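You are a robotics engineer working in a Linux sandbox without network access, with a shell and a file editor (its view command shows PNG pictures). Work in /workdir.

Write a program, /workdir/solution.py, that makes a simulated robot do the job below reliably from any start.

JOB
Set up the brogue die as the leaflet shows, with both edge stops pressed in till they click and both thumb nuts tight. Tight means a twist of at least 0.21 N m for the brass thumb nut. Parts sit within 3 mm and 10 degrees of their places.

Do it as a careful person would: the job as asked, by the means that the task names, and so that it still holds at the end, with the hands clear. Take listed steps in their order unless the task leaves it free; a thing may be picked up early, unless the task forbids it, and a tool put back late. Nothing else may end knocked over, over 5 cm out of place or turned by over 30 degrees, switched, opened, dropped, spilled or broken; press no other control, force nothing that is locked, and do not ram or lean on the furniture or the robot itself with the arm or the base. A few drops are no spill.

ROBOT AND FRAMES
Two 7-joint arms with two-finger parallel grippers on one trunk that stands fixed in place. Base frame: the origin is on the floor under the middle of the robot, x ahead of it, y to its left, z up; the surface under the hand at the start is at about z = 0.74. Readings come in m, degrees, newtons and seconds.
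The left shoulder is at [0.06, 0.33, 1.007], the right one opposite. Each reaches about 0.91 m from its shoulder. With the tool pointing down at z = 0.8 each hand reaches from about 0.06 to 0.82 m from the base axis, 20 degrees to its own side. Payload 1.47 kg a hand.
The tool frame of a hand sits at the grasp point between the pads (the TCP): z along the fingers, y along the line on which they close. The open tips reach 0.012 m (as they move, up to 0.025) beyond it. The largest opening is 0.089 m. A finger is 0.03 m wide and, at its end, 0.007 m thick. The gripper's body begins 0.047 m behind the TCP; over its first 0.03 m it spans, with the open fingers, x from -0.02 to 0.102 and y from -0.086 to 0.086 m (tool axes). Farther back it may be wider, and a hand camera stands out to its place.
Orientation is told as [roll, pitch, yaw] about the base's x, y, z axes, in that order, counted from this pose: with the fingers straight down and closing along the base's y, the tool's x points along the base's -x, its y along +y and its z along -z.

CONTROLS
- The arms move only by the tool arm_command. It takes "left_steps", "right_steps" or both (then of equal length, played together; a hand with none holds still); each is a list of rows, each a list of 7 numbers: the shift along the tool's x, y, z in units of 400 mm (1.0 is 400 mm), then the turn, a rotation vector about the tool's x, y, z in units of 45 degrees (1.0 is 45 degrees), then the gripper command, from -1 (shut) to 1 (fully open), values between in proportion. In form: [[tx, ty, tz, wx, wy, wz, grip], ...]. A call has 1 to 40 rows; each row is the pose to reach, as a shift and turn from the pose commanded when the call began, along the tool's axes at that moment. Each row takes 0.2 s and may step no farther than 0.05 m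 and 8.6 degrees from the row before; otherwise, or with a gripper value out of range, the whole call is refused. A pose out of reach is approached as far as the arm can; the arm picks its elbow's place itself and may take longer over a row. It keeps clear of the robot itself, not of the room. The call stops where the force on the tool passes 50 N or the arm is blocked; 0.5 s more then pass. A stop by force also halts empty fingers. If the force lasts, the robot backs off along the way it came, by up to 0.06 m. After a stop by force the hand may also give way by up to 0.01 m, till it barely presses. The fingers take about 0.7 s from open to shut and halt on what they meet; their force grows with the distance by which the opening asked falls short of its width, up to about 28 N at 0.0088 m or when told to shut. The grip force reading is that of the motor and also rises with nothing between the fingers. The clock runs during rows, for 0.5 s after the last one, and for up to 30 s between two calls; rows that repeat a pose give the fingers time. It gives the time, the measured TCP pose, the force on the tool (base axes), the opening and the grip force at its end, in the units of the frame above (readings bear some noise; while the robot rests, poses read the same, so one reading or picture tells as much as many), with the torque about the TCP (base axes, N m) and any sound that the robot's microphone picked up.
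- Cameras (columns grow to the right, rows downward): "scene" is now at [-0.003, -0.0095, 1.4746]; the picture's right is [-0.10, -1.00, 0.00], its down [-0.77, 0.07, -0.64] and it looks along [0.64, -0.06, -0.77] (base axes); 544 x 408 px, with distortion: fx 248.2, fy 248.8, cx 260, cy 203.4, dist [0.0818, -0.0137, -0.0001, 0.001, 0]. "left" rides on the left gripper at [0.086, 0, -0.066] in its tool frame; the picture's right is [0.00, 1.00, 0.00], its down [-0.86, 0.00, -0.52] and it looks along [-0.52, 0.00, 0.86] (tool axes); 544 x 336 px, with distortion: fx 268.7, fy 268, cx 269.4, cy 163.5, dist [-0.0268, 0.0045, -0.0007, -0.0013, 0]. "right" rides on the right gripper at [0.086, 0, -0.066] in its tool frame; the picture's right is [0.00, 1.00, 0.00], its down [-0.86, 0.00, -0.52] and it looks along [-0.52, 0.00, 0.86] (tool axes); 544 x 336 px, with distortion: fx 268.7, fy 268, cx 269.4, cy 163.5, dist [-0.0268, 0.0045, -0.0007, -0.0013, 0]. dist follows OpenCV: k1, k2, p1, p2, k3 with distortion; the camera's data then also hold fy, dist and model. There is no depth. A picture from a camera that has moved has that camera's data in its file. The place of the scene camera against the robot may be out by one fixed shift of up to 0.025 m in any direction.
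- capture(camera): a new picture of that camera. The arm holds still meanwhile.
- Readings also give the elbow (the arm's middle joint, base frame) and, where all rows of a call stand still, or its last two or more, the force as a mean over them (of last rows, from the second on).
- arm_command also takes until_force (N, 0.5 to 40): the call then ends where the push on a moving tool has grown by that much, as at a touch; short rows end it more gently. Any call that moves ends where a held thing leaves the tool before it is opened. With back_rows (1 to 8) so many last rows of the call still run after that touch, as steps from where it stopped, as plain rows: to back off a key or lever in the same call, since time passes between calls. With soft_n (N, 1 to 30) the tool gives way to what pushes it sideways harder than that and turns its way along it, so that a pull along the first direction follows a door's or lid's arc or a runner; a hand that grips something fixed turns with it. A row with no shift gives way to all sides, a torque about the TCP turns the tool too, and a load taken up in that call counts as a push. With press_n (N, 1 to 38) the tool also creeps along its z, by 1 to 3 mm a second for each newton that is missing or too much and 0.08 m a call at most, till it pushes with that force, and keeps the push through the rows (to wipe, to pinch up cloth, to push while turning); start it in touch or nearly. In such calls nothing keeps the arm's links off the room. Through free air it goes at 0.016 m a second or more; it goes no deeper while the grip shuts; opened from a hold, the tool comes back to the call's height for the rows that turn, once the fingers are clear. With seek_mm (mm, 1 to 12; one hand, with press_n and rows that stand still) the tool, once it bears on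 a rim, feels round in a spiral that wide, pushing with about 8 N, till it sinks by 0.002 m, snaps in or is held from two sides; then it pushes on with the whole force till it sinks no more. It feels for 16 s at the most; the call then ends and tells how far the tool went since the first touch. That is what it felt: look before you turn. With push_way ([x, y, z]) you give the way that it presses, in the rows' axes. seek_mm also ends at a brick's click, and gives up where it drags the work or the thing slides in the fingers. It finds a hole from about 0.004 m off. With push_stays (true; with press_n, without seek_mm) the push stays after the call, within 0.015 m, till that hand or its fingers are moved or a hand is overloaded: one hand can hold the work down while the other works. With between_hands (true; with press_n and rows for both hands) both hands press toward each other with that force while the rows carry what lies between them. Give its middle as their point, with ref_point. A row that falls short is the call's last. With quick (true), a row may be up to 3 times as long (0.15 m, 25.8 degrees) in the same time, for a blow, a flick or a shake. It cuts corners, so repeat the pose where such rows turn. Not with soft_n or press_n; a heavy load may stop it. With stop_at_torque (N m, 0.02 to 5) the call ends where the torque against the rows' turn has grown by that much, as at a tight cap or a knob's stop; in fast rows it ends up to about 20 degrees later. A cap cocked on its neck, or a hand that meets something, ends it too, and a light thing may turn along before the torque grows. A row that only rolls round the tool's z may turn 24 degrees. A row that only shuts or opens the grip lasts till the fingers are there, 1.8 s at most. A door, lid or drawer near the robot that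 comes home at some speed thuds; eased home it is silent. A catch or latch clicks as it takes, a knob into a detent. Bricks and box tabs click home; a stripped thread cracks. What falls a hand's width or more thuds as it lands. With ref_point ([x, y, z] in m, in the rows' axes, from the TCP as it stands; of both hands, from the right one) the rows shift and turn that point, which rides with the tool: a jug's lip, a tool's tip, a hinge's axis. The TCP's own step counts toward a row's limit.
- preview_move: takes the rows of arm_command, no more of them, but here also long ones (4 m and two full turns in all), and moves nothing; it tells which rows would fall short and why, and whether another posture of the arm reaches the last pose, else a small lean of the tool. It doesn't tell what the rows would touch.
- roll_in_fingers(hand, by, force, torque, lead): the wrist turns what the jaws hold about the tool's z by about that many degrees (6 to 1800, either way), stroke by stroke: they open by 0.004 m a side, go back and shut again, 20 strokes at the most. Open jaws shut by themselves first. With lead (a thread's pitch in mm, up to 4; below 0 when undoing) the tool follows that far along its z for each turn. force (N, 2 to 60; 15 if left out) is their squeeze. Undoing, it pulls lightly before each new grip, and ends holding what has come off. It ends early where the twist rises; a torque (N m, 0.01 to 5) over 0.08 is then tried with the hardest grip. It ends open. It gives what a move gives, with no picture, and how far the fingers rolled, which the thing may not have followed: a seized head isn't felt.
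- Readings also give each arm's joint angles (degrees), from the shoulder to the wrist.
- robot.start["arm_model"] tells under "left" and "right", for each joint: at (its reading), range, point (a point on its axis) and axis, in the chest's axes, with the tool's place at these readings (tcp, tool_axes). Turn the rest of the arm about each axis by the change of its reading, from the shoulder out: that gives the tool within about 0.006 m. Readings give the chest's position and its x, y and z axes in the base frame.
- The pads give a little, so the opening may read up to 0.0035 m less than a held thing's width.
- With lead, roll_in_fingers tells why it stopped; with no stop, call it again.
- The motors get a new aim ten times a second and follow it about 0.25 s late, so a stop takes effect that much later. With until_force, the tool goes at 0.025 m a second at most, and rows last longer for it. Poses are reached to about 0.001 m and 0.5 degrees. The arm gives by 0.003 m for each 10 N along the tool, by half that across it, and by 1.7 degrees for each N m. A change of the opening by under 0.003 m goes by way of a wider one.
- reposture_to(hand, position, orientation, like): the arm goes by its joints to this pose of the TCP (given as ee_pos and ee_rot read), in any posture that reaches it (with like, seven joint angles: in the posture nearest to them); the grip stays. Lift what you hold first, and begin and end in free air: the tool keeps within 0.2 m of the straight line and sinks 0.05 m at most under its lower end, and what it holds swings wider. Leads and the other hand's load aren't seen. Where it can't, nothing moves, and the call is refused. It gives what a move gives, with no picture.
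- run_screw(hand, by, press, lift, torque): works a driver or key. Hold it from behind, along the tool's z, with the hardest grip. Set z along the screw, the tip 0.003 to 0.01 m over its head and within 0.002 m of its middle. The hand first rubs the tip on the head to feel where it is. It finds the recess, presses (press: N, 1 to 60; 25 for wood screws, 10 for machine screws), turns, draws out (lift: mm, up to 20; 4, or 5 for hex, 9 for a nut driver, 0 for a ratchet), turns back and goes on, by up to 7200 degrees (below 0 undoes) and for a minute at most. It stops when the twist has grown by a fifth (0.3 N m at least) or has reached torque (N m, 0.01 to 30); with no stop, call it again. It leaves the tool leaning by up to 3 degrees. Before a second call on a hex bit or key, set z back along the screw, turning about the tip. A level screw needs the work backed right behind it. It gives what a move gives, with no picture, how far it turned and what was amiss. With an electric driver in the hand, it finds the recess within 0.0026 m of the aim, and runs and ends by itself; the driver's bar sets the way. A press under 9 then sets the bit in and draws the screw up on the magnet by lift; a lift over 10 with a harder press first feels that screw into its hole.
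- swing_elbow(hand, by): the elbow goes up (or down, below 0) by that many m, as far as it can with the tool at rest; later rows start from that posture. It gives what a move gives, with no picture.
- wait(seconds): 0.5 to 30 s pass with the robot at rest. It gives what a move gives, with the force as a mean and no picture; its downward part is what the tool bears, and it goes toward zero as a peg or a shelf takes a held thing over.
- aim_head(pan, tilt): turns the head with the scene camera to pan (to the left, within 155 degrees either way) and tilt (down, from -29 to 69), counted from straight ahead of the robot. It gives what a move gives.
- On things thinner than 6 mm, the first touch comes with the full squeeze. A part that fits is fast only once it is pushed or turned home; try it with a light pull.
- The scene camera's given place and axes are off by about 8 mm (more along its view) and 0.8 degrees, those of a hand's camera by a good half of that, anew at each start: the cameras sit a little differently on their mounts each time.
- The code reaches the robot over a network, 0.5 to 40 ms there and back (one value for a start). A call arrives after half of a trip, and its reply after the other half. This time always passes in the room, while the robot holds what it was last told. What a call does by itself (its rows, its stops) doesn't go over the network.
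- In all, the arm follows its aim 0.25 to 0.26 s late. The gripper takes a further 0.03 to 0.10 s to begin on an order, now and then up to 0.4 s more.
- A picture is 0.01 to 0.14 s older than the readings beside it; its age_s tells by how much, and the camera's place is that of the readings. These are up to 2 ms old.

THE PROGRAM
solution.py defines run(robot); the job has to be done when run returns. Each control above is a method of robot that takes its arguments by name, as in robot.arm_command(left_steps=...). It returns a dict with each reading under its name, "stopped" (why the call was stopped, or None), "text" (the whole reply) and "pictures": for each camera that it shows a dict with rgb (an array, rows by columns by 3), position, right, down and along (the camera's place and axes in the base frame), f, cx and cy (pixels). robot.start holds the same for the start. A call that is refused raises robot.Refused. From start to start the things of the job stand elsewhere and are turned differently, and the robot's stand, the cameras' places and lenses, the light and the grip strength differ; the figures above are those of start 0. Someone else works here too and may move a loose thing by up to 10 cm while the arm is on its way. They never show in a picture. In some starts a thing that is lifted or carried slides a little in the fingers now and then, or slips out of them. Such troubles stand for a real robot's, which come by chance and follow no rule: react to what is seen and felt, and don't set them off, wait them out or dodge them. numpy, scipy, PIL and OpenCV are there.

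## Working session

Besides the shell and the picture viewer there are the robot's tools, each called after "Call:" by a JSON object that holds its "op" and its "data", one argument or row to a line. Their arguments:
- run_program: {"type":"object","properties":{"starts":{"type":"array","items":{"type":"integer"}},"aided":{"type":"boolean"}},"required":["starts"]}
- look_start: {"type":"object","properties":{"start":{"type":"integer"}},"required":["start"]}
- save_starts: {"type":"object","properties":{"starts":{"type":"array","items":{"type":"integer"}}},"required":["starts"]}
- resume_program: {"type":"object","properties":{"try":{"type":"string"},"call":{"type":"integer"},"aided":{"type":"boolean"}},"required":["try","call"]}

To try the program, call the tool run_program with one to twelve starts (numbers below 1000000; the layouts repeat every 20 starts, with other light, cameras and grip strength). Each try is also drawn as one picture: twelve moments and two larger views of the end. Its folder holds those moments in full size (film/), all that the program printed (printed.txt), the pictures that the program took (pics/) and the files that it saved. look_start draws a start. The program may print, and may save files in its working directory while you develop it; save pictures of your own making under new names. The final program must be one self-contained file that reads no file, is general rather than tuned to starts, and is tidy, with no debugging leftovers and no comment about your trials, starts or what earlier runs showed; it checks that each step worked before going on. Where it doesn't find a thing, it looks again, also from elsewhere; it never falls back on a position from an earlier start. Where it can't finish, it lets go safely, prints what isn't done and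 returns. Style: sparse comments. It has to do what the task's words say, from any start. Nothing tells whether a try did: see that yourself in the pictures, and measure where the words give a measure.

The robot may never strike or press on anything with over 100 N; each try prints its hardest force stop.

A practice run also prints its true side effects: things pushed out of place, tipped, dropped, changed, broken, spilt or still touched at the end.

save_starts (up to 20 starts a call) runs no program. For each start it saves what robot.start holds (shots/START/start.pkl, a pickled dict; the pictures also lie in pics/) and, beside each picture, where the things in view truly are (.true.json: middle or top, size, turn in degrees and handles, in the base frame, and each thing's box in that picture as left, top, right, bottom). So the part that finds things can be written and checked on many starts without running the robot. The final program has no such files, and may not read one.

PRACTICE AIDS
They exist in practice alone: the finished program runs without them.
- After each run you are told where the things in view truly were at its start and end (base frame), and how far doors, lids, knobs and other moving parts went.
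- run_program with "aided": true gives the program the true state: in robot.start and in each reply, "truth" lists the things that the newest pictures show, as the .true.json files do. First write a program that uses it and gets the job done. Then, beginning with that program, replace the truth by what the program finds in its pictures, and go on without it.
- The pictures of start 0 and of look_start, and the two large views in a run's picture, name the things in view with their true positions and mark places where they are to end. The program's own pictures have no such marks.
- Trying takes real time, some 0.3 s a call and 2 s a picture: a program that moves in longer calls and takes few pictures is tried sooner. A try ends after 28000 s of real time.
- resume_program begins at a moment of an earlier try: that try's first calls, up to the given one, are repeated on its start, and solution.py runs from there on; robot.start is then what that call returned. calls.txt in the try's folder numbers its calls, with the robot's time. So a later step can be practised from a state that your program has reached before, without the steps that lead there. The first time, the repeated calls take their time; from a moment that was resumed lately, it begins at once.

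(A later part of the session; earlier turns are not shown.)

```bash
cd /workdir; sed -n 520,760p runs/023_start81/log.txt | cut -c1-210 | grep -v "pic 0" 
```

```text
    418 l 7 t868 p 629.2,-8.0,849.7 h-0 l35 e -0.1,0.4,1.0 a0.1 F 0.0,0.5,0.1 T-0.01 w14.7/15.0 q-45,18,14,29  
    419 l 20 t873 p 508.9,31.1,865.1 h-90 l30 e -1.0,-0.7,-0.7 a0.1 F 0.5,0.3,-0.3 T-0.01 w88.3/89.0 q21,38,36,-94  
  # sees large[-0.0,22.0,10.0 tilt0 dir0 s0.95 loose] 0.97
  # PART large[15.0,318.0,2.5 tilt0 dir0 s0.89 stored] (0, 66)
  # plan seat left cost 23 h-0 l35 -> h-0 l35 [ 0. 66.  0.] open 21.5 12 True
    422 l 20 t878 p 646.2,288.3,839.0 h-0 l35 e 0.3,0.8,-0.3 a0.2 F -0.6,0.2,-0.4 T-0.01 w21.2/21.5 q-8,31,-6,-21  
    423 l 9 t880 p 646.9,286.7,804.2 h-0 l35 e 1.0,-0.8,-0.1 a0.2 F 0.2,-0.5,0.2 T0.03 w21.2/21.5 q-0,30,-11,-21 until=8 
    424 l 2 t881 p 646.1,286.6,804.1 h-0 l35 e 0.2,-0.9,-0.2 a0.2 F -0.4,0.3,0.4 T0.01 w12.2/0.0 q-0,30,-11,-21  
    425 l 2 t882 p 646.3,286.6,810.3 h-0 l35 e 0.4,-0.9,-0.0 a0.2 F 0.7,0.4,0.0 T0.02 w12.2/0.0 q-1,30,-10,-21 until=12 
    426 l 19 t886 p 632.1,35.1,850.4 h-0 l35 e 0.7,-0.5,-0.8 a0.2 F 1.3,-0.9,-0.4 T0.00 w12.2/0.0 q-44,19,10,23  
    427 l 6 t888 p 631.6,35.2,828.4 h-0 l35 e 0.2,-0.4,-0.8 a0.1 F -0.5,0.3,-0.2 T0.00 w12.2/0.0 q-42,20,7,23 until=8 
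    428 l 3 t889 p 631.7,35.2,828.9 h-0 l35 e 0.3,-0.4,-0.3 a0.1 F 0.1,0.2,-0.2 T0.02 w12.2/0.0 q-42,20,7,23  
    429 l 4 t890 p 631.4,35.7,818.3 h-0 l35 e 0.0,0.1,1.1 a0.2 F 0.5,-0.2,-0.5 T-0.02 w12.2/0.0 q-40,21,6,23 until=8 
    430 l 2 t891 p 631.4,35.6,818.4 h-0 l35 e 0.0,0.0,1.2 a0.2 F 0.7,0.4,-1.1 T0.02 w14.9/15.0 q-40,21,6,23  
    431 l 7 t893 p 631.1,34.2,850.2 h-0 l35 e -0.3,-1.4,1.0 a0.2 F 0.0,0.1,-0.7 T-0.02 w14.9/15.0 q-44,19,10,23  
    432 l 20 t898 p 509.2,75.1,865.8 h-90 l30 e -0.8,-0.7,-0.0 a0.1 F -0.4,-0.2,-0.5 T-0.01 w89.0/89.0 q17,41,39,-100  
  # sees large[0.0,66.0,10.0 tilt0 dir0 s0.89 loose] 0.94
  # PART diamond[-95.0,186.0,2.5 tilt0 dir0 s0.92 stored] (0, -88)
  # plan seat left cost 41 h-90 l35 -> h-45 l35 [ -0. -88.   0.] open 15.5 24 True
    435 l 10 t901 p 538.9,161.6,857.9 h-90 l35 e -1.3,2.0,2.6 a0.3 F 0.3,0.9,-0.4 T-0.01 w15.3/15.5 q12,45,48,-115  
    436 l 3 t902 p 541.3,159.7,854.6 h-90 l35 e 1.1,0.1,-0.7 a0.2 F 0.0,0.0,-0.2 T-0.01 w15.3/15.5 q13,45,47,-115  
    437 l 9 t904 p 541.6,157.5,817.3 h-90 l35 e 1.4,-2.1,-3.0 a0.2 F -0.1,0.2,0.5 T0.03 w15.3/15.5 q13,47,43,-119 until=8 
    438 l 2 t905 p 541.0,157.7,817.2 h-90 l35 e 0.8,-1.9,-3.1 a0.3 F -0.6,0.1,0.4 T-0.01 w10.9/0.0 q13,47,43,-119  
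    439 l 2 t906 p 541.1,157.7,817.1 h-90 l35 e 0.9,-1.9,-3.2 a0.3 F -0.1,-0.6,0.8 T0.00 w14.7/15.5 q13,47,43,-119  
    440 l 7 t908 p 540.7,157.9,849.5 h-90 l35 e 0.5,-1.7,-2.8 a0.3 F -0.8,-1.0,-0.3 T0.00 w14.7/15.5 q13,45,46,-115  
PRINT diamond punch: the fingers did not shut on it; looking again
    441 l 15 t912 p 470.0,120.9,883.6 h-20 l35 e 0.3,-1.9,-1.4 a0.2 F 0.8,-0.3,0.1 T-0.02 w88.9/89.0 q59,30,-5,-13  
    443 l 6 t914 p 506.8,224.6,880.2 h-20 l35 e -0.4,-1.6,-4.8 a0.2 F 0.0,-0.1,0.8 T-0.01 w88.9/89.0 q8,70,-2,-67  
    444 l 3 t915 p 507.9,226.3,886.0 h-20 l35 e 0.7,0.1,1.0 a0.1 F 0.1,-0.2,0.5 T0.01 w88.9/89.0 q9,63,-1,-61  
  # examine diamond[-95.0,186.0,2.5 tilt0 dir0 s0.65 stored] diamond[-40.0,230.0,2.5 tilt0 dir0 s0.23 stored] diamond[-95.0,274.0,2.5 tilt0 dir0 s0.13 stored]
  # PART diamond[-95.0,186.0,2.5 tilt0 dir0 s0.65 stored] (0, -88)
  # plan seat left cost 48 h-90 l30 -> h-45 l30 [ -0. -88.   0.] open 15.5 24 True
    447 l 15 t922 p 542.1,157.7,859.6 h-90 l30 e 1.9,-0.7,4.2 a0.1 F -0.3,-0.2,-0.3 T-0.01 w15.2/15.5 q-4,43,48,-111  
    448 l 3 t924 p 539.4,157.8,855.2 h-90 l30 e -0.8,-0.6,-0.2 a0.1 F 0.8,-0.3,-0.8 T0.00 w15.2/15.5 q-4,44,47,-112  
    449 l 9 t926 p 538.9,159.0,818.2 h-90 l30 e -1.3,0.6,-2.2 a0.1 F -0.5,0.6,0.6 T0.01 w15.2/15.5 q-3,47,43,-116 until=8 
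    450 l 2 t927 p 539.9,159.4,820.7 h-90 l30 e -0.3,1.0,0.3 a0.2 F 0.0,-0.4,4.6 T0.01 w6.2/0.0 q-3,47,44,-116  
    451 l 2 t928 p 538.8,158.6,823.4 h-90 l30 e -1.4,0.2,-3.0 a0.2 F 0.4,0.3,-0.7 T-0.05 w6.2/0.0 q-3,47,44,-116 until=12 
    452 l 3 t929 p 538.9,158.2,834.1 h-90 l30 e -1.3,-0.2,-2.3 a0.1 F 1.3,0.1,-0.4 T-0.04 w6.2/0.0 q-3,46,45,-114  
    453 l 3 t930 p 538.8,159.2,852.0 h-90 l30 e -1.6,1.0,-2.0 a0.1 F -0.1,0.3,-1.2 T0.00 w6.2/0.0 q-4,44,47,-112  
  # LET GO diamond punch [-96. 186.  12.]
    454 l 2 t931 p 538.8,159.2,852.0 h-90 l30 e -1.6,1.0,-2.0 a0.1 F -0.1,0.1,0.5 T0.00 w14.8/15.5 q-4,44,47,-112  
    455 l 3 t932 p 539.2,159.1,892.9 h-90 l30 e -1.2,0.9,-1.1 a0.1 F -0.1,-0.4,-1.0 T0.01 w14.8/15.5 q-4,40,51,-108  
    456 l 2 t934 p 539.2,159.1,892.8 h-90 l30 e -1.2,0.9,-1.2 a0.2 F 0.2,0.9,-0.4 T-0.04 w0.0/0.0 q-4,40,51,-108  
PRINT diamond punch: let go for practice; looking again
    457 l 2 t935 p 539.2,159.0,892.9 h-90 l30 e -1.2,0.8,-1.1 a0.2 F 0.5,-0.2,0.4 T-0.02 w14.6/15.5 q-4,40,51,-108  
    458 l 7 t936 p 539.5,158.8,924.5 h-90 l30 e -0.9,0.6,-1.5 a0.2 F -0.9,0.4,0.5 T-0.02 w14.6/15.5 q-4,38,55,-104  
    459 l 12 t940 p 467.3,123.3,884.6 h-20 l35 e -1.4,0.5,-0.4 a0.1 F 0.3,0.4,0.0 T-0.01 w88.8/89.0 q48,17,-5,-3  
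    461 l 6 t941 p 502.4,226.1,885.2 h-20 l35 e -3.9,-0.1,0.2 a0.1 F -0.2,0.5,-0.1 T0.04 w88.8/89.0 q-25,39,-4,-41  
    462 l 3 t942 p 507.6,226.1,885.5 h-20 l35 e 1.3,-0.1,0.5 a0.1 F -0.4,0.4,0.2 T-0.02 w88.8/89.0 q-28,40,-4,-42  
  # examine diamond[-95.0,186.0,2.5 tilt0 dir0 s0.53 stored] diamond[-40.0,230.0,2.5 tilt0 dir0 s0.25 stored] diamond[-95.0,274.0,2.5 tilt0 dir0 s0.11 stored]
  # PART diamond[-95.0,186.0,2.5 tilt0 dir0 s0.53 stored] (0, -88)
  # plan store left cost 10 h-0 l15 -> h-0 l15 [-95. 186. -14.] open 15.5 54 True
    465 l 10 t950 p 541.7,157.3,852.0 h-0 l15 e 3.7,1.6,-2.2 a0.1 F -0.8,-0.2,-1.0 T-0.03 w15.5/15.5 q17,-18,27,34  
    466 l 3 t951 p 537.7,155.8,855.2 h-0 l15 e -0.3,0.1,1.0 a0.1 F 0.1,-0.1,-0.3 T-0.04 w15.5/15.5 q17,-17,27,34  
    467 l 9 t953 p 536.3,154.8,819.0 h-0 l15 e -1.7,-0.9,-0.2 a0.2 F -0.7,1.1,0.1 T0.00 w15.5/15.5 q15,-22,22,39 until=8 
    468 l 2 t954 p 536.7,154.4,819.1 h-0 l15 e -1.3,-1.3,-0.1 a0.2 F 0.4,-0.4,-0.4 T0.00 w6.1/0.0 q15,-22,22,39  
    469 l 2 t955 p 536.8,154.7,825.5 h-0 l15 e -1.2,-1.0,0.3 a0.2 F 0.1,0.4,0.1 T0.02 w6.1/0.0 q15,-22,23,38 until=12 
    470 l 15 t959 p 533.7,155.1,851.5 h-0 l15 e -2.4,-0.6,-0.5 a0.2 F 1.2,-0.1,-0.6 T0.03 w6.1/0.0 q17,-17,27,35  
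    471 l 3 t960 p 536.7,155.9,852.2 h-0 l15 e 0.6,0.2,0.2 a0.2 F 0.9,-0.8,-0.4 T0.02 w6.1/0.0 q17,-17,27,35  
    472 l 6 t962 p 538.4,155.0,830.9 h-0 l15 e 2.3,-0.7,0.9 a0.2 F -0.6,-0.2,-0.1 T-0.03 w6.1/0.0 q15,-20,24,37 until=8 
    473 l 3 t963 p 535.8,156.4,829.7 h-0 l15 e -0.3,0.7,-0.3 a0.1 F 1.1,0.8,-0.1 T0.00 w6.1/0.0 q15,-21,24,37  
    474 l 3 t964 p 535.6,156.3,823.1 h-0 l15 e -0.5,0.6,1.1 a0.2 F 0.2,0.1,-0.5 T-0.01 w6.1/0.0 q15,-22,23,38 until=8 
    475 l 2 t965 p 535.6,156.4,823.1 h-0 l15 e -0.5,0.7,1.1 a0.2 F 0.0,0.3,-0.2 T-0.01 w8.0/9.0 q15,-22,23,38  
    476 l 7 t967 p 535.3,156.6,854.2 h-0 l15 e -0.8,0.9,0.2 a0.2 F 0.1,0.2,0.4 T-0.01 w8.0/9.0 q17,-17,27,34  
    477 l 10 t969 p 469.5,121.7,886.0 h-20 l35 e -0.2,-1.1,-0.3 a0.3 F 1.0,-1.0,0.6 T0.00 w88.7/89.0 q28,-42,-4,45  
    479 l 6 t971 p 504.7,227.5,889.2 h-20 l35 e -2.5,1.3,2.9 a0.1 F 0.2,0.2,-0.2 T0.01 w88.7/89.0 q-44,-17,-4,3  
    480 l 3 t972 p 507.5,225.7,885.6 h-20 l35 e 0.3,-0.5,-0.7 a0.1 F 0.1,-0.1,1.0 T-0.02 w88.7/89.0 q-48,-15,-5,2  
  # examine diamond[-95.0,186.0,2.5 tilt0 dir0 s0.42 stored] diamond[-40.0,230.0,2.5 tilt0 dir0 s0.23 stored] diamond[-95.0,274.0,2.5 tilt0 dir0 s0.10 stored]
    482 l 7 t977 p 418.2,222.5,981.7 h-0 l35 e 2.9,2.6,-4.1 a0.1 F 1.2,0.4,-0.5 T0.01 w88.7/89.0 q1,-24,27,38  
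    483 l 3 t978 p 414.8,219.3,986.9 h-0 l35 e -0.5,-0.6,1.1 a0.1 F 0.1,0.6,0.5 T0.02 w88.7/89.0 q1,-23,29,38  
  # search diamond[-95.0,186.0,2.5 tilt0 dir0 s0.46 stored] diamond[-40.0,230.0,2.5 tilt0 dir0 s0.09 stored] diamond[-95.0,274.0,2.5 tilt0 dir0 s0.08 stored]
    485 l 7 t981 p 467.5,116.3,889.2 h-20 l35 e -2.2,-6.5,4.2 a0.1 F 0.1,-0.2,0.0 T0.04 w88.7/89.0 q20,-44,-2,46  
    486 l 3 t982 p 470.2,123.2,884.2 h-20 l35 e 0.5,0.4,-0.8 a0.1 F -0.1,-0.7,-0.9 T-0.03 w88.7/89.0 q22,-49,-3,49  
    488 l 6 t984 p 509.7,228.6,881.6 h-20 l35 e 2.5,2.4,-3.4 a0.1 F 1.1,-0.3,0.7 T0.01 w88.7/89.0 q-56,-18,-5,3  
    489 l 3 t985 p 506.7,226.6,885.5 h-20 l35 e -0.5,0.4,0.5 a0.2 F 0.5,0.4,0.0 T0.00 w88.7/89.0 q-50,-20,-4,5  
  # examine diamond[-95.0,186.0,2.5 tilt0 dir0 s0.50 stored] diamond[-40.0,230.0,2.5 tilt0 dir0 s0.23 stored] diamond[-95.0,274.0,2.5 tilt0 dir0 s0.10 stored]
  # PART diamond[-95.0,186.0,2.5 tilt0 dir0 s0.50 stored] (0, -88)
  # plan store left cost 10 h-0 l15 -> h-0 l15 [-95. 186. -14.] open 15.5 54 True
    492 l 10 t991 p 537.3,156.2,854.5 h-0 l15 e -0.7,0.5,0.3 a0.2 F -0.6,0.2,-1.0 T-0.04 w15.1/15.5 q-32,-0,26,22  
    493 l 9 t993 p 536.4,156.6,819.5 h-0 l15 e -1.6,0.9,0.3 a0.3 F 0.2,-1.3,-0.2 T0.00 w15.1/15.5 q-26,2,20,21 until=8 
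    494 l 2 t994 p 536.2,156.9,819.5 h-0 l15 e -1.8,1.2,0.3 a0.2 F -0.5,-0.2,-0.1 T-0.01 w6.1/0.0 q-26,2,20,21  
    495 l 2 t995 p 536.2,157.1,825.2 h-0 l15 e -1.8,1.4,0.0 a0.2 F -0.1,-0.5,-0.7 T0.00 w6.1/0.0 q-26,1,21,22 until=12 
    496 l 15 t999 p 535.6,155.3,853.3 h-0 l15 e -0.7,-0.4,0.8 a0.3 F 0.6,0.4,-0.6 T0.00 w6.1/0.0 q-27,-3,26,24  
    497 l 6 t1001 p 535.4,155.3,832.1 h-0 l15 e -0.9,-0.4,1.6 a0.3 F -0.5,0.5,-0.7 T-0.01 w6.1/0.0 q-26,-0,22,23 until=8 
    498 l 3 t1002 p 536.4,156.9,830.1 h-0 l15 e 0.1,1.2,-0.4 a0.3 F -0.6,0.1,-0.2 T-0.03 w6.1/0.0 q-25,-0,22,22  
    499 l 3 t1003 p 537.0,157.5,822.5 h-0 l15 e 0.7,1.8,0.0 a0.3 F -0.1,-0.9,-0.2 T-0.02 w6.1/0.0 q-25,1,21,22 until=8 
    500 l 2 t1004 p 537.0,157.6,822.4 h-0 l15 e 0.7,1.9,-0.1 a0.3 F 0.1,-0.8,1.0 T0.00 w7.9/9.0 q-25,1,21,22  
    501 l 7 t1006 p 536.6,157.1,853.6 h-0 l15 e 0.3,1.4,-0.9 a0.3 F -0.1,-1.0,0.0 T0.00 w7.9/9.0 q-26,-2,26,24  
    502 l 10 t1008 p 468.8,125.5,885.9 h-20 l35 e -0.9,2.7,-0.4 a0.2 F -0.5,0.1,0.1 T0.00 w89.0/89.0 q-21,-64,0,61  
    504 l 6 t1010 p 505.6,230.5,886.0 h-20 l35 e -1.6,4.3,-0.3 a0.2 F -0.1,-0.6,-0.1 T0.00 w89.0/89.0 q-58,-35,-4,16  
    505 l 3 t1011 p 506.9,226.5,887.1 h-20 l35 e -0.3,0.3,0.8 a0.2 F 0.2,0.0,-0.1 T0.00 w89.0/89.0 q-57,-34,-4,17  
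  # examine diamond[-95.0,186.0,2.5 tilt0 dir0 s0.52 stored] diamond[-40.0,230.0,2.5 tilt0 dir0 s0.26 stored] diamond[-95.0,274.0,2.5 tilt0 dir0 s0.11 stored]
  # PART diamond[-95.0,186.0,2.5 tilt0 dir0 s0.52 stored] (0, -88)
  # plan store left cost 10 h-0 l15 -> h-0 l15 [-95. 186. -14.] open 15.5 54 True
    508 l 10 t1017 p 536.8,152.2,852.3 h-0 l15 e -1.2,-3.5,-1.9 a0.1 F -0.5,-0.1,0.1 T0.01 w15.4/15.5 q-46,8,26,17  
    509 l 3 t1018 p 539.4,155.4,855.4 h-0 l15 e 1.4,-0.3,1.2 a0.1 F -0.3,-0.6,-0.9 T0.01 w15.4/15.5 q-46,8,26,17  
    510 l 9 t1020 p 540.2,155.3,820.1 h-0 l15 e 2.2,-0.4,0.9 a0.1 F -0.7,0.5,0.4 T-0.01 w15.4/15.5 q-42,17,22,10 until=8 
    511 l 2 t1022 p 540.3,155.2,820.2 h-0 l15 e 2.3,-0.5,1.0 a0.1 F -0.3,0.5,-0.4 T-0.02 w6.2/0.0 q-42,17,22,10  
    512 l 2 t1022 p 540.6,155.7,826.1 h-0 l15 e 2.6,-0.0,0.9 a0.1 F 0.0,-0.4,-0.3 T0.00 w6.2/0.0 q-43,16,22,11 until=12 
    513 l 15 t1024 p 540.3,155.4,915.5 h-0 l15 e 0.1,-0.3,62.4 a0.1 F 0.2,-0.1,0.7 T0.00 w0.0/0.0 q-53,-3,36,24  ['stopped in row 7 (left): the held thing left the tool =']
PRINT diamond punch: it slipped out of the fingers; looking again
    514 l 2 t1026 p 540.2,155.5,915.4 h-0 l15 e -0.1,0.1,-0.1 a0.0 F -0.1,0.4,0.8 T-0.01 w14.7/15.5 q-53,-3,36,24  
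    515 l 7 t1028 p 540.8,154.8,947.5 h-0 l15 e 0.5,-0.6,0.0 a0.0 F 0.2,0.2,0.4 T0.03 w14.7/15.5 q-52,-8,42,27  
    516 l 7 t1029 p 470.6,120.1,883.1 h-20 l35 e 0.8,-2.3,-1.9 a0.2 F 0.3,0.1,-0.1 T-0.01 w88.7/89.0 q-39,-72,2,69  
    517 l 3 t1030 p 468.9,123.3,885.6 h-20 l35 e -0.9,0.9,0.6 a0.2 F 0.3,0.0,0.5 T-0.01 w88.7/89.0 q-39,-72,2,68  
    519 l 6 t1032 p 507.7,228.0,883.5 h-20 l35 e 0.4,2.2,-1.5 a0.3 F 0.0,0.1,-0.1 T0.03 w88.7/89.0 q-66,-47,-4,27  
  # examine diamond[-95.0,186.0,2.5 tilt0 dir0 s0.36 stored] diamond[-40.0,230.0,2.5 tilt0 dir0 s0.23 stored] diamond[-95.0,274.0,2.5 tilt0 dir0 s0.10 stored]
    521 l 3 t1036 p 507.6,227.8,883.5 h-20 l35 e 0.3,2.0,-1.5 a0.3 F -0.2,-0.9,0.5 T-0.02 w88.7/89.0 q-66,-47,-4,27  
    522 l 7 t1038 p 479.0,332.6,1047.1 h-20 l35 e -1.1,2.8,0.1 a0.3 F -0.9,0.0,-0.4 T0.00 w88.7/89.0 q-49,-44,45,9  
    523 l -1 t1040 p 450.8,329.5,1026.7 h0 l0 e 0.7,-0.3,-0.3 a0.2 F 0.1,0.6,0.4 T0.02 w88.7/89.0 q0,0,72,0  
    524 l 8 t1042 p 413.6,221.7,985.6 h-0 l35 e -1.7,1.8,-0.2 a0.3 F 0.3,0.6,0.1 T0.00 w88.7/89.0 q18,1,27,20  
  # search diamond[-95.0,186.0,2.5 tilt0 dir0 s0.46 stored] diamond[-40.0,230.0,2.5 tilt0 dir0 s0.09 stored] diamond[-95.0,274.0,2.5 tilt0 dir0 s0.08 stored]
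    526 l 7 t1045 p 466.8,121.6,882.0 h-20 l35 e -2.9,-1.2,-3.0 a0.2 F -1.0,-0.6,0.0 T0.00 w88.7/89.0 q41,-12,-5,20  
    527 l 3 t1046 p 471.1,123.6,884.5 h-20 l35 e 1.4,0.8,-0.5 a0.2 F -0.1,-0.4,-0.5 T-0.01 w88.7/89.0 q39,-12,-5,20  
    529 l 6 t1048 p 508.7,227.6,887.3 h-20 l35 e 1.5,1.4,2.3 a0.2 F 0.1,-0.8,0.2 T0.01 w88.7/89.0 q-41,4,-4,-14  
    530 l 3 t1049 p 507.7,226.6,886.0 h-20 l35 e 0.5,0.4,1.0 a0.2 F 0.7,-0.5,0.0 T0.01 w88.7/89.0 q-40,4,-4,-14  
  # examine diamond[-95.0,186.0,2.5 tilt0 dir0 s0.35 stored] diamond[-40.0,230.0,2.5 tilt0 dir0 s0.24 stored] diamond[-95.0,274.0,2.5 tilt0 dir0 s0.11 stored]
    532 l 8 t1054 p 418.0,49.4,987.3 h-0 l35 e 3.1,-0.5,1.5 a0.2 F -0.5,-0.2,-0.6 T-0.02 w88.7/89.0 q38,-18,31,58  
    533 l 3 t1055 p 415.6,50.6,986.2 h-0 l35 e 0.7,0.7,0.4 a0.2 F -0.8,-0.4,0.3 T0.01 w88.7/89.0 q38,-18,31,58  
  # search diamond[-95.0,186.0,2.5 tilt0 dir0 s0.57 stored] diamond[-84.6,201.9,-8.5 tilt90 dir59 s0.27 loose] diamond[21.5,320.5,1.3 tilt20 dir21 s0.09 stored]
    535 l 9 t1058 p 572.1,218.3,986.5 h-0 l35 e -3.2,-1.2,0.7 a0.2 F 0.2,0.0,0.4 T0.00 w88.7/89.0 q15,-17,18,28  
    536 l 3 t1059 p 575.9,220.8,985.3 h-0 l35 e 0.6,1.3,-0.5 a0.2 F 0.0,0.2,0.9 T-0.01 w88.7/89.0 q15,-17,18,28  
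  # search diamond[-95.0,186.0,2.5 tilt0 dir0 s0.52 stored] diamond[-40.0,230.0,2.5 tilt0 dir0 s0.19 stored] diamond[-95.0,274.0,2.5 tilt0 dir0 s0.03 stored]
    538 l 7 t1062 p 576.7,50.3,984.3 h-0 l35 e 1.8,0.8,-1.5 a0.2 F 0.2,-0.4,0.6 T0.03 w88.7/89.0 q29,-41,32,63  
  # search diamond[-95.0,186.0,2.5 tilt0 dir0 s0.58 stored] diamond[-104.9,202.5,-8.5 tilt90 dir117 s0.44 loose] diamond[0.0,88.0,10.0 tilt0 dir0 s0.44 seated]
    540 l 13 t1066 p 401.7,408.7,1065.1 h0 l0 e 1.6,-1.1,-1.9 a0.2 F 0.6,-0.5,0.9 T0.01 w88.7/89.0 q-6,-2,80,-11  
    541 r 10 t1068 p 415.6,-121.9,985.8 h0 l35 e 1.0,-1.8,-0.0 a0.3 F 0.2,0.3,1.1 T-0.02 w88.7/89.0 q51,27,31,17  
  # search diamond[-95.0,186.0,2.5 tilt0 dir0 s0.59 stored] diamond[-90.7,201.9,-8.5 tilt90 dir75 s0.51 loose] diamond[-149.6,-402.7,0.5 tilt90 dir52 s0.21 loose]
    543 r 7 t1072 p 574.5,-121.3,984.3 h0 l35 e -0.1,-0.8,-1.5 a0.2 F -0.2,0.3,0.1 T-0.02 w88.7/89.0 q84,9,21,20  
  # search diamond[-95.0,186.0,2.5 tilt0 dir0 s0.65 stored] diamond[-98.7,202.0,-8.5 tilt90 dir-84 s0.36 loose] diamond[-97.9,226.4,-8.5 tilt90 dir82 s0.27 loose]
    545 r 3 t1076 p 574.5,-121.3,984.3 h0 l35 e -0.1,-0.8,-1.5 a0.2 F 0.1,-0.4,0.1 T-0.03 w88.7/89.0 q84,9,20,20  
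    546 r 8 t1078 p 478.5,-327.2,1049.0 h0 l35 e -1.6,3.0,2.0 a0.1 F 0.1,-0.3,0.2 T-0.01 w88.7/89.0 q24,28,35,-20  
    547 r -1 t1079 p 450.1,-330.2,1027.1 h-0 l0 e 0.0,0.0,0.1 a0.1 F 0.3,0.5,0.1 T0.00 w88.7/89.0 q0,0,72,-0  
    548 r 8 t1081 p 413.3,-289.5,986.3 h-0 l35 e -0.9,0.6,0.5 a0.3 F -0.1,0.2,1.4 T-0.01 w88.7/89.0 q7,1,27,8  
  # search diamond[-111.2,-401.6,19.5 tilt0 dir0 s0.04 loose] diamond[-0.0,-88.0,10.0 tilt0 dir0 s0.03 seated] diamond[-119.0,-420.5,0.5 tilt90 dir-90 s0.02 loose]
    550 r 7 t1085 p 572.9,-290.2,983.1 h-0 l35 e -1.3,0.3,-2.7 a0.2 F -0.3,-0.2,-0.6 T0.01 w88.7/89.0 q10,-4,15,9  
    551 r 3 t1086 p 574.7,-290.2,987.4 h-0 l35 e 0.5,0.3,1.6 a0.2 F -0.5,1.4,0.3 T-0.01 w88.7/89.0 q10,-4,16,9  
  # search diamond[-40.0,230.0,2.5 tilt0 dir0 s-0.00 stored] diamond[15.0,186.0,2.5 tilt0 dir0 s-0.00 stored] diamond[15.0,318.0,2.5 tilt0 dir0 s-0.00 stored]
  # PART diamond[-95.0,186.0,2.5 tilt0 dir0 s0.36 stored] (0, -88)
    553 r 9 t1090 p 402.2,-408.4,1069.2 h-0 l0 e 2.1,1.8,2.2 a0.2 F -0.3,0.2,-0.7 T0.03 w88.7/89.0 q-4,-2,81,-11  
    554 r 3 t1092 p 400.2,-410.8,1067.4 h-0 l0 e 0.1,-0.6,0.4 a0.2 F 0.4,0.2,-0.2 T0.00 w88.7/89.0 q-4,-2,80,-11  
  # plan store left cost 25 h-0 l15 -> h-0 l15 [-95. 186. -14.] open 15.5 54 True
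    556 l 14 t1095 p 538.2,158.9,851.6 h-0 l15 e 0.2,3.2,-2.6 a0.3 F 0.4,0.1,-0.1 T0.04 w15.7/15.5 q14,-16,26,34  
    557 l 3 t1096 p 538.3,156.5,853.9 h-0 l15 e 0.3,0.8,-0.3 a0.3 F -1.0,0.3,-0.5 T-0.02 w15.7/15.5 q15,-16,27,34  
    558 l 9 t1098 p 539.2,153.9,820.1 h-0 l15 e 1.2,-1.8,0.9 a0.3 F 0.2,-0.1,-0.3 T0.03 w15.7/15.5 q13,-21,22,38 until=8 
    559 l 2 t1099 p 539.2,154.2,819.9 h-0 l15 e 1.2,-1.5,0.7 a0.2 F -0.8,0.3,-0.1 T0.00 w6.0/0.0 q13,-21,22,38  
    560 l 2 t1100 p 539.6,154.2,825.6 h-0 l15 e 1.6,-1.5,0.4 a0.2 F 0.4,-0.5,0.0 T-0.02 w6.0/0.0 q13,-20,23,37 until=12 
    561 l 15 t1104 p 540.0,155.8,854.6 h-0 l15 e 0.9,0.1,1.5 a0.3 F -0.5,-0.3,-0.3 T-0.03 w6.0/0.0 q14,-16,27,34  
    562 l 3 t1105 p 539.1,154.5,853.5 h-0 l15 e 0.0,-1.2,0.4 a0.3 F -0.1,0.6,-0.9 T-0.02 w6.0/0.0 q14,-16,27,34  
    563 l 6 t1107 p 539.0,155.0,829.5 h-0 l15 e -0.1,-0.7,-1.6 a0.4 F 0.1,0.0,-0.3 T0.01 w6.0/0.0 q13,-19,23,36 until=8 
    564 l 3 t1108 p 539.2,156.2,831.6 h-0 l15 e 0.1,0.5,0.5 a0.3 F -0.1,-0.3,-0.5 T0.03 w6.0/0.0 q13,-19,24,36  
    565 l 3 t1109 p 539.4,156.4,824.0 h-0 l15 e 0.3,0.7,0.9 a0.3 F -0.5,0.2,0.4 T0.01 w6.0/0.0 q13,-20,23,37 until=8 
    566 l 2 t1110 p 539.4,156.4,824.1 h-0 l15 e 0.3,0.7,1.0 a0.3 F 0.1,-0.5,0.1 T0.02 w7.9/9.0 q13,-20,23,37  
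    567 l 7 t1112 p 539.7,156.2,856.1 h-0 l15 e 0.6,0.5,1.0 a0.2 F -0.1,0.7,-1.1 T-0.01 w7.9/9.0 q14,-16,27,33  
    568 l 10 t1114 p 470.3,122.5,885.9 h-20 l35 e 0.6,-0.3,-0.4 a0.4 F -1.1,-0.3,0.5 T-0.01 w88.9/89.0 q22,-42,-3,44  
    570 l 6 t1116 p 508.7,226.8,884.0 h-20 l35 e 1.5,0.6,-2.3 a0.3 F 0.2,-0.3,-0.1 T-0.01 w88.9/89.0 q-49,-13,-5,-0  
  # examine diamond[-95.0,186.0,2.5 tilt0 dir0 s0.33 stored] diamond[-40.0,230.0,2.5 tilt0 dir0 s0.22 stored] diamond[-95.0,274.0,2.5 tilt0 dir0 s0.11 stored]
    572 l 7 t1122 p 418.6,220.7,986.1 h0 l35 e 3.3,0.8,0.3 a0.1 F 0.1,-0.2,-0.4 T0.01 w88.9/89.0 q-2,-27,29,40  
    573 l 3 t1123 p 414.5,219.7,985.8 h0 l35 e -0.8,-0.2,-0.0 a0.1 F 0.1,-0.7,0.2 T0.00 w88.9/89.0 q-1,-26,29,40  
  # search diamond[-95.0,186.0,2.5 tilt0 dir0 s0.28 stored] diamond[-40.0,230.0,2.5 tilt0 dir0 s0.10 stored] diamond[-95.0,274.0,2.5 tilt0 dir0 s0.05 stored]
    575 l 7 t1126 p 412.3,47.3,986.0 h0 l35 e -2.6,-2.6,0.2 a0.1 F 0.1,-0.7,0.4 T0.02 w88.9/89.0 q26,-29,34,67  
    576 l 3 t1127 p 414.4,51.0,985.9 h0 l35 e -0.5,1.1,0.1 a0.1 F -0.3,0.4,0.4 T0.02 w88.9/89.0 q25,-29,33,66  
  # search diamond[-95.0,186.0,2.5 tilt0 dir0 s0.52 stored] diamond[-83.3,199.7,-8.5 tilt90 dir48 s0.24 loose] diamond[21.8,320.8,1.1 tilt21 dir22 s0.09 stored]
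    578 l 7 t1131 p 468.7,122.0,886.4 h-20 l35 e -1.0,-0.8,1.4 a0.3 F -0.6,-0.6,0.0 T0.02 w88.9/89.0 q14,-49,-2,49  
    580 l 6 t1133 p 503.5,227.5,884.2 h-20 l35 e -3.7,1.3,-0.8 a0.3 F -0.2,-0.3,0.5 T-0.01 w88.9/89.0 q-48,-19,-6,4  
    581 l 3 t1134 p 508.6,226.4,886.6 h-20 l35 e 1.4,0.2,1.6 a0.3 F 0.3,0.3,-0.8 T-0.01 w88.9/89.0 q-50,-18,-5,4  
  # examine diamond[-95.0,186.0,2.5 tilt0 dir0 s0.31 stored] diamond[-40.0,230.0,2.5 tilt0 dir0 s0.23 stored] diamond[-95.0,274.0,2.5 tilt0 dir0 s0.12 stored]
    583 l 6 t1140 p 577.0,217.9,986.4 h0 l35 e 1.7,-1.6,0.6 a0.3 F 0.0,-0.5,0.1 T0.01 w88.9/89.0 q-20,-30,19,37  
  # search diamond[-95.0,186.0,2.5 tilt0 dir0 s0.45 stored] diamond[-40.0,230.4,10.5 tilt0 dir0 s0.21 loose] diamond[-95.0,274.0,2.5 tilt0 dir0 s0.04 stored]
    585 l 7 t1143 p 576.5,53.9,990.9 h0 l35 e 1.6,4.4,5.1 a0.3 F 0.3,-0.7,0.7 T0.00 w88.9/89.0 q-8,-36,30,59  
    586 l 3 t1144 p 575.6,48.9,985.2 h0 l35 e 0.7,-0.6,-0.6 a0.3 F 0.5,1.1,-0.1 T-0.01 w88.9/89.0 q-7,-37,30,60  
  # search diamond[-95.0,186.0,2.5 tilt0 dir0 s0.55 stored] diamond[-103.4,202.6,-8.5 tilt90 dir113 s0.45 loose] diamond[0.0,88.0,10.0 tilt0 dir0 s0.42 seated]
    588 l 13 t1149 p 400.6,405.9,1060.2 h-0 l0 e 0.5,-3.9,-6.8 a0.2 F -0.4,-0.3,0.2 T-0.01 w88.9/89.0 q-33,-17,82,4  
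    589 l 3 t1150 p 401.3,407.6,1067.5 h-0 l0 e 1.2,-2.2,0.5 a0.2 F 0.7,0.3,0.6 T-0.01 w88.9/89.0 q-33,-17,83,4  
    590 r 10 t1153 p 415.8,-120.3,987.0 h-0 l35 e 1.2,-0.2,1.2 a0.3 F -0.2,0.3,-0.3 T0.01 w88.7/89.0 q38,4,28,34  
  # search diamond[-95.0,186.0,2.5 tilt0 dir0 s0.65 stored] diamond[-90.5,201.7,-8.5 tilt90 dir75 s0.53 loose] diamond[-102.1,161.8,10.5 tilt0 dir0 s0.38 loose]
    592 r 7 t1157 p 573.0,-122.9,985.1 h0 l35 e -1.6,-2.4,-0.7 a0.2 F -0.5,-0.2,-0.1 T0.00 w88.7/89.0 q57,-27,23,47  
  # search diamond[-95.0,186.0,2.5 tilt0 dir0 s0.69 stored] diamond[-99.4,201.6,-8.5 tilt90 dir105 s0.59 loose] diamond[-103.0,-410.0,0.5 tilt90 dir-93 s0.28 loose]
    594 r 9 t1162 p 413.9,-290.7,983.8 h-0 l35 e -0.3,-0.6,-2.0 a0.1 F 0.4,-0.6,-0.1 T0.01 w88.7/89.0 q12,10,27,1  
  # search diamond[-133.9,-407.2,0.5 tilt90 dir89 s0.04 loose] diamond[-0.0,-88.0,10.0 tilt0 dir0 s0.03 seated] diamond[-40.0,230.0,2.5 tilt0 dir0 s-0.00 stored]
    596 r 7 t1166 p 572.3,-294.7,988.5 h-0 l35 e -1.9,-4.2,2.7 a0.1 F -0.4,-1.9,0.8 T0.00 w88.7/89.0 q17,1,16,4  
    597 r 3 t1167 p 573.9,-290.3,986.5 h-0 l35 e -0.3,0.2,0.7 a0.1 F -0.3,0.4,-0.2 T0.02 w88.7/89.0 q17,0,15,5  
  # search diamond[-40.0,230.0,2.5 tilt0 dir0 s-0.00 stored] diamond[15.0,186.0,2.5 tilt0 dir0 s-0.00 stored] diamond[15.0,318.0,2.5 tilt0 dir0 s-0.00 stored]
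  # PART diamond[-95.0,186.0,2.5 tilt0 dir0 s0.33 stored] (0, -88)
    599 r 9 t1171 p 404.9,-409.5,1067.4 h0 l0 e 4.8,0.7,0.4 a0.2 F 0.8,0.1,-0.2 T-0.03 w88.7/89.0 q2,1,80,-14  
    600 r 3 t1172 p 399.7,-410.7,1066.0 h0 l0 e -0.4,-0.5,-1.0 a0.2 F 0.5,-0.1,-0.2 T0.03 w88.7/89.0 q2,0,80,-14  
  # plan store left cost 25 h-0 l15 -> h-0 l15 [-95. 186. -14.] open 15.5 54 True
    602 l 14 t1176 p 540.1,154.2,857.3 h-0 l15 e 2.1,-1.5,3.1 a0.2 F 0.3,0.3,-0.1 T0.03 w15.6/15.5 q-22,-5,26,26  
    603 l 3 t1177 p 537.9,155.2,853.8 h-0 l15 e -0.1,-0.5,-0.4 a0.2 F -0.6,-1.7,0.4 T0.02 w15.6/15.5 q-22,-5,26,26  
    604 l 9 t1179 p 538.1,157.0,819.0 h-0 l15 e 0.1,1.3,-0.2 a0.2 F 0.1,0.9,0.9 T0.00 w15.6/15.5 q-21,-2,20,24 until=8 
    605 l 2 t1180 p 538.2,157.0,818.9 h-0 l15 e 0.2,1.3,-0.3 a0.2 F 0.9,0.2,-0.7 T0.00 w6.1/0.0 q-21,-2,20,24  
    606 l 2 t1181 p 538.2,156.8,825.1 h-0 l15 e 0.2,1.1,-0.1 a0.2 F -0.7,-0.9,-0.2 T-0.02 w6.1/0.0 q-21,-3,21,24 until=12 
    607 l 15 t1184 p 538.1,156.1,852.1 h-0 l15 e -0.1,0.4,0.1 a0.2 F 0.6,-0.7,0.1 T0.01 w6.1/0.0 q-21,-5,26,26  
    608 l 6 t1186 p 538.0,157.4,829.5 h-0 l15 e -0.2,1.7,-0.5 a0.2 F -0.9,0.3,-0.4 T0.02 w6.1/0.0 q-23,-2,22,24 until=8 
    609 l 3 t1187 p 537.9,155.4,830.4 h-0 l15 e -0.3,-0.3,0.4 a0.2 F 0.0,0.5,-0.6 T0.02 w6.1/0.0 q-23,-2,22,24  
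    610 l 3 t1188 p 537.5,155.7,822.7 h-0 l15 e -0.7,-0.0,0.7 a0.2 F 0.0,0.0,-0.5 T-0.02 w6.1/0.0 q-23,-1,21,24 until=8 
    611 l 2 t1189 p 537.6,155.7,822.8 h-0 l15 e -0.6,-0.0,0.8 a0.2 F 0.4,-0.6,0.5 T0.02 w8.1/9.0 q-23,-1,21,24  
    612 l 7 t1191 p 535.8,155.9,853.4 h-0 l15 e -2.4,0.2,-0.6 a0.2 F -0.4,0.3,0.2 T-0.02 w8.1/9.0 q-24,-4,26,26  
    613 l 10 t1194 p 469.0,123.7,887.5 h-20 l35 e -0.7,0.9,1.2 a0.1 F -0.8,0.2,-0.2 T-0.02 w88.9/89.0 q-19,-64,1,61  
    615 l 6 t1196 p 505.8,225.1,889.9 h-20 l35 e -1.4,-1.1,3.6 a0.1 F -0.1,0.3,-0.1 T-0.03 w88.9/89.0 q-53,-33,-3,16  
    616 l 3 t1197 p 506.8,226.7,885.6 h-20 l35 e -0.4,0.5,-0.7 a0.1 F 0.2,-0.3,0.1 T0.06 w88.9/89.0 q-56,-31,-4,14  
  # examine diamond[-95.0,186.0,2.5 tilt0 dir0 s0.31 stored] diamond[-40.0,230.0,2.5 tilt0 dir0 s0.26 stored] diamond[-95.0,274.0,2.5 tilt0 dir0 s0.10 stored]
```

```bash
cd /workdir; cat src/e_plan.py
```

```text
@dataclass
class Plan:
    arm: Arm
    part: Part
    spun: Frame      # the part's frame, turned about its axis to face the hand
    target: Frame    # that frame where the part first meets its new place
    hold: Frame      # the hand in that frame
    width: float
    opening: float
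    depth: float
    purpose: str     # "seat", "store", "lay" or "shift"


@dataclass
class Shove:
    arm: Arm
    start: Frame
    shift: np.ndarray
    part: Part


def hold_on(down, lean, anchor, bite, width):
    """The hand in a part's frame, the pads' lowest corner `bite` past the anchor in the direction `down`."""
    axes = tool(0, lean)
    sine, _, cosine = down @ axes
    if cosine < 0.3:
        return None
    inset = min(bite / max(2 * abs(sine), 1e-6), PAD_HALF)
    pad = np.sign(sine) * (PAD_HALF - inset), 0, tip_reach(width) - (bite - inset * abs(sine)) / cosine
    return Frame((UP * anchor - axes @ pad) * MM, axes)


class Planner:
    """Chooses the arm and the grip with which a part gets to its seat, or else to a place from which it can."""

    def __init__(self, scene, arms, part):
        self.scene, self.arms, self.part, self.kind = scene, arms, part, part.kind
        self.relief = scene.obstacles(part)
        self.tight, self.roomy, self.wide = (self.relief.widened(mm) for mm in (1, 5, 8))

    def crowding(self, pose, *openings):
        """Cost of the hand's nearness to things; infinite where it would run into them."""
        cost = 0
        for opening in openings:
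            fingers, rest = (pose.world(points) for points in hand_points(round(opening, 4)))
            if self.relief.gaps(fingers).min() < 0.3 or self.wide.gaps(rest).min() < 3:
                return np.inf
            cost = max(cost, GRAZING * (self.tight.gaps(fingers).min() < 0.3),
                       15 * (self.roomy.gaps(fingers).min() < 0))
        return cost

    def detour(self, point):
        """Cost of the way to a place, and of its being near the bench's edge."""
        return 20 * apart(point, self.part.middle) + 10 * ramp(self.scene.die.local(point)[1] / MM, 230, 320)

    def holds(self, seating=False):
        """Ways of gripping as cost, width and hold, with the turned part frames that each can be used in."""
        part, kind = self.part, self.kind
        if part.stands or part.tilt > 170 or kind is PLATE:
            groups = [[part.frame.within(0, 0, 0, turn) for turn in range(0, 360, kind.flats or 15)]]
        else:
            groups = [[part.frame.within(0, 0, 0, turn)] for turn in (0, 180)]
        for frames in groups:
            down = -UP @ frames[0].axes
            slant = np.degrees(np.arctan2(down[0], -down[2]))
            lying = abs(down[0]) > abs(down[2]) and kind is not PLATE
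            down = np.sign(down) * ([1, 0, 0] if lying else UP)
            if seating:
                leans = [(4 * rank, lean) for rank, lean in enumerate(kind.leans)]
            else:
                leans = [(abs(lean - 10) / 10, slant + lean) for lean in (-30, -25, -20, 0, 15, 30, 45, 60, 65)]
            if lying or part.tilt > 90:
                deepest = min(kind.thickness / MM / 2 - 0.6, kind.bite)
                anchors = [(abs(shift), kind.anchors[1] + shift) for shift in ((0, -6, -12) if kind.store else (0,))]
            else:
                deepest, anchors = kind.bite, [(0, kind.anchors[0])] + [(10, 10)] * (kind is PLATE)
            for (lean_cost, lean), (anchor_cost, anchor), share in product(leans, anchors, (1, 0.75, 0.5)):
                hold = hold_on(down, lean, anchor, deepest * share, kind.width(anchor))
                if hold:
                    yield lean_cost + anchor_cost + 80 * (1 - share), kind.width(anchor), hold, frames

    def scoops(self):
        """Like holds, but from any side and on whatever the pads can reach: good only for shifting the part."""
        part, kind, body = self.part, self.kind, self.part.surface()
        floor, upright = body[:, 2].min(), abs(part.tilt - 90) > 80
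        anchors = kind.anchors[:1] if upright else np.linspace(4, kind.length / MM - 4, 5)
        for anchor, heading, (lean, slide) in product(anchors, range(0, 360, 15),
                                                      ((0, 0), (0, 11), (0, -11), (0, 13), (0, -13), (25, 0), (45, 0))):
            point = part.frame.at(0, 0, anchor)
            frame, height = Frame([*point[:2], floor], spin(UP * heading)), (point[2] - floor) / MM
            hold = hold_on(-UP, lean, height, min(height - 0.8, kind.bite), kind.width(anchor)).within(slide, 0, 0)
            x, y, z = (frame * hold).local(body).T / MM
            between = y[(np.abs(x) < PAD_HALF + 1) & (z < tip_reach(0) + 1)]
            skew = np.abs(part.frame.axes[:, 2] @ frame.axes)
            cost = 50 * skew[0] * skew[1] + 10 * skew[1] + lean / 5 + abs(slide) / 3 + 30 * (1 - len(between) / len(y))
            yield cost, np.ceil(np.ptp(between)) * MM, hold.within(0, between.min() + np.ptp(between) / 2, 0), [frame]

    def edge_holds(self):
        """Like holds, on the upper edge of the plate where that leans steeply. The frames are at its lower edge."""
        side = np.sign(self.part.frame.axes[2, 1])
        edge = self.part.frame.within(0, -28 * side, 4) * Frame([0, 0, 0], spin([-90 * side, 0, 0]))
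        for lean, bite in product((0, 15, 30), (22, 16, 11)):
            hold = hold_on(-UP, lean, 56, bite, PLATE.length)
            yield lean / 10 + 22 - bite, PLATE.length, hold, [edge, edge.within(0, 0, 0, 180)]

    def choose(self, holds, targets, depth, purpose):
        """The cheapest plan to one of the targets that the arm can follow. After a miss other grips get their turn."""
        options, random = [], np.random.default_rng(len(self.scene.misses))
        for cost, width, hold, frames in holds:
            cost += 120 * self.scene.doubt(self.part) * random.random()
            openings = (10, 6) if self.kind.store or purpose == "shift" else (14, 7)
            for arm in self.arms:
                picks = [(arm.strain(frame * hold) + 12 * rank, width + gap * MM, frame)
                         for frame in frames for rank, gap in enumerate(openings)]
                pick = cheapest(picks, lambda opening, frame: self.crowding(frame * hold, opening, width))
                if pick is None or pick[0] > GRAZING and purpose != "shift":
                    continue
                places = [(arm.strain(target * hold) + self.detour(target.origin), target) for target in targets]
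                # The seats of punches and stops leave less room than the margins ask for.
                limit = np.inf if purpose != "seat" else 15 if self.kind.store else GRAZING
                place = cheapest(places, lambda target: min(limit, self.crowding(
                    (target * hold).raised(-depth), width, width + release_gap(self.kind))))
                if place:
                    options.append((cost + pick[0] + place[0] + 20 * arm.parked,
                                    Plan(arm, self.part, pick[2], place[1], hold, width, pick[1], depth, purpose)))
        tried = []
        for cost, plan in sorted(options, key=lambda option: option[0]):
            arm, pick, place = plan.arm, plan.spun * plan.hold, plan.target * plan.hold
            tried.append(arm)
            if tried.count(arm) > 10:
                continue
            over = [arm.overhead(pose, plan.hold.origin) for pose in (pick, place)]
            fine = arm.can_follow([over[0], pick, over[0], over[1], place.raised(-depth)])
            dbg("plan", purpose, arm.side, "cost %.0f" % cost, _hl(pick), "->", _hl(place), np.round(self.scene.die.local(plan.target.origin) / MM), "open %.1f" % (plan.opening / MM), len(options), fine)
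            if fine:
                return plan
        return None

    def free_spots(self):
        """Level places with nothing near, the nearest first."""
        die, high, low = self.scene.die, self.relief.widened(35), self.relief.widened(-22)
        span = range(-120, 121, 30) if self.kind is PLATE else [0]
        spots = []
        for x, y in product((-250, -210, -140, -90), range(-320, 291 - span[-1], 80)):
            points = [die.at(x, y + along) for along in span]
            gaps = np.r_[high.gaps(points), low.gaps(points)]
            if np.ptp(gaps) < 0.1 and round(-gaps[0]) in (BENCH, BOARD):
                spots.append((x, y, -gaps[0]))
        return sorted(spots, key=lambda spot: apart(die.at(*spot), self.part.middle))

    def to_seat(self, seat):
        kind = self.kind
        targets = [self.scene.die.within(*seat, kind.entry, turn) for turn in kind.headings]
        return self.choose(self.holds(seating=True), targets, kind.depth, "seat")

    def plate_aside(self):
        """A plan that lays the plate on the bench, or sets it on its edge there so that it tips onto its face."""
        places = [self.scene.die.within(*spot, turn) for spot in self.free_spots() for turn in (-90, 90)]
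        tipping = [place * Frame([0, 0, 0], spin([roll, 0, 0])) for place in places for roll in (-35, 35)]
        return (self.choose(self.holds(), places, -2, "lay")
                or not self.part.stands and self.choose(self.edge_holds(), tipping, -2, "shift"))

    def to_stage(self):
        """A plan that stands the part up, or else lays it where that can be done."""
        die, kind, spots = self.scene.die, self.kind, self.free_spots()
        near_side = [spot for spot in spots if spot[0] < -200 and apart(die.at(*spot), self.part.middle) > 40 * MM]
        turns = range(-90, 91, 90 if kind.flats else 30)
        holes = [hole for hole in kind.store if not self.scene.occupant(hole, self.part)]
        lying = [Frame([0, 0, kind.thickness / 2], spin([0, slant, 0])) * Frame(-UP * kind.length / 2, np.eye(3))
                 for slant in (90, -90)]
        drop = 7 if kind is NUT else 0
        if kind.store:
            stand = [die.within(*hole, BOARD + kind.socket, turn) for hole in holes for turn in turns], 5, "store"
        else:
            stand = [die.within(*spot, turn) for spot in spots for turn in turns], -drop, "lay"
        turned = [die.within(*spot, turn) * pose for spot in near_side for turn in (-90, 90) for pose in lying]
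        shifted = [die.within(*spot, turn) for spot in near_side[:4] for turn in (-90, 0, 90)]
        return (self.choose(self.holds(), *stand) or self.choose(self.holds(), turned, -drop, "lay")
                or self.choose(self.scoops(), shifted, 0, "shift"))

    def pushes(self):
        """Cost and shift (mm) of level pushes to, or part of the way to, where the part can be gripped."""
        die, body, slack = self.scene.die, self.part.surface(), self.relief.widened(-3)
        holds = [*self.holds(), *self.scoops()]
        grips = [(frames[0] * hold, width) for cost, width, hold, frames in holds if cost < 22]
        for way in spokes(24) @ die.axes.T:
            for distance in range(10, 141, 10):
                x, y, _ = die.local(self.part.middle + way * distance * MM) / MM
                if slack.gaps(body + way * distance * MM).min() < -3:
                    break
                crowdings = (self.crowding(pose.moved(way * distance), width, width + 12 * MM) for pose, width in grips)
                if distance > 20 and x < 110 and y < 300 and any(crowding < GRAZING for crowding in crowdings):
                    cost = distance / 5 - 10 * abs(way @ self.part.frame.axes[:, 2])
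                    yield from ((cost + 80 * (1 - share), way * (share * distance + 6)) for share in (1, 0.6, 0.3))
                    break

    def behind(self, way):
        """Cost and pose of shut fingers that stand behind the part, to push it that way."""
        body = self.part.surface()
        track = Frame([*self.part.middle[:2], body[:, 2].min()], spin(UP * bearing(way)))
        body, poses = track.local(body), []
        # Only steep faces push; a flat one would ride up on the part.
        slants = [*product((0, 180), [0], (0, 8, -8, 27, -27)), (0, 55, 0), (180, 15, 0), (180, 35, 0),
                  *product((90, -90), (0, 15, 40, 55), [0])]
        for (turn, lean, roll), lift in product(slants, (1.2, 4)):
            axes = tool(turn, lean) @ spin([roll, 0, 0])
            tips = hand_points(0)[0] @ axes.T
            z = lift * MM - tips[:, 2].min()
            tips = tips[tips[:, 2] + z < min(body[:, 2].max() - 2 * MM, 10 * MM)]
            for offset in np.arange(-12, 12.1, 1.5):
                met = body[np.abs(body[:, 1] - offset * MM) < np.ptp(tips[:, 1]) / 2 - 0.5 * MM]
                if len(met) > len(body) / 10:
                    x, y = met[:, 0].min() - tips[:, 0].max() - 4 * MM, offset * MM - tips[:, 1].mean()
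                    poses.append(((lean + abs(roll)) / 10 + 2 * lift + abs(offset) + 30 * (1 - len(met) / len(body)),
                                  track * Frame([x, y, z], axes)))
        return poses

    def shove(self):
        """A plan that pushes the part out of a corner."""
        def crowding(_, start, shift):
            fingers, rest = (start.world(points) for points in hand_points(0))
            for step in np.linspace(0, 1, 15)[:, None] * shift * MM:
                if self.relief.gaps(fingers + step).min() < 0.3 or self.roomy.gaps(rest + step).min() < 0:
                    return np.inf
            return 15 * (self.tight.gaps(fingers).min() < 0.3)

        best = cheapest([(effort + cost + arm.strain(start), arm, start, shift) for effort, shift in self.pushes()
                         for (cost, start), arm in product(self.behind(shift), self.arms)], crowding)
        return best and Shove(*best[1:], self.part)

    def plan(self, seat):
        """The next move for the part. Where the fingers keep missing it, other ways come first."""
        ways = [self.plate_aside] if self.kind is PLATE else [self.to_stage, self.shove]
        if self.part.stands:
            ways.insert(0, lambda: self.to_seat(seat))
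        skip = round(self.scene.doubt(self.part) / MISS_DOUBT) // 2 % len(ways)
        return next(filter(None, (way() for way in ways[skip:] + ways[:skip])), None)


def cheapest(options, extra):
    """The option (cost, ...) that is cheapest with its extra cost, which is only worked out where it can matter."""
    best = None
    for cost, *rest in sorted(options, key=lambda option: option[0]):
        if cost >= (best[0] if best else np.inf):
            break
        cost += extra(*rest)
        if cost < (best[0] if best else np.inf):
            best = cost, *rest
    return best


def release_gap(kind):
    return (3.5 if kind.store else 7) * MM
```

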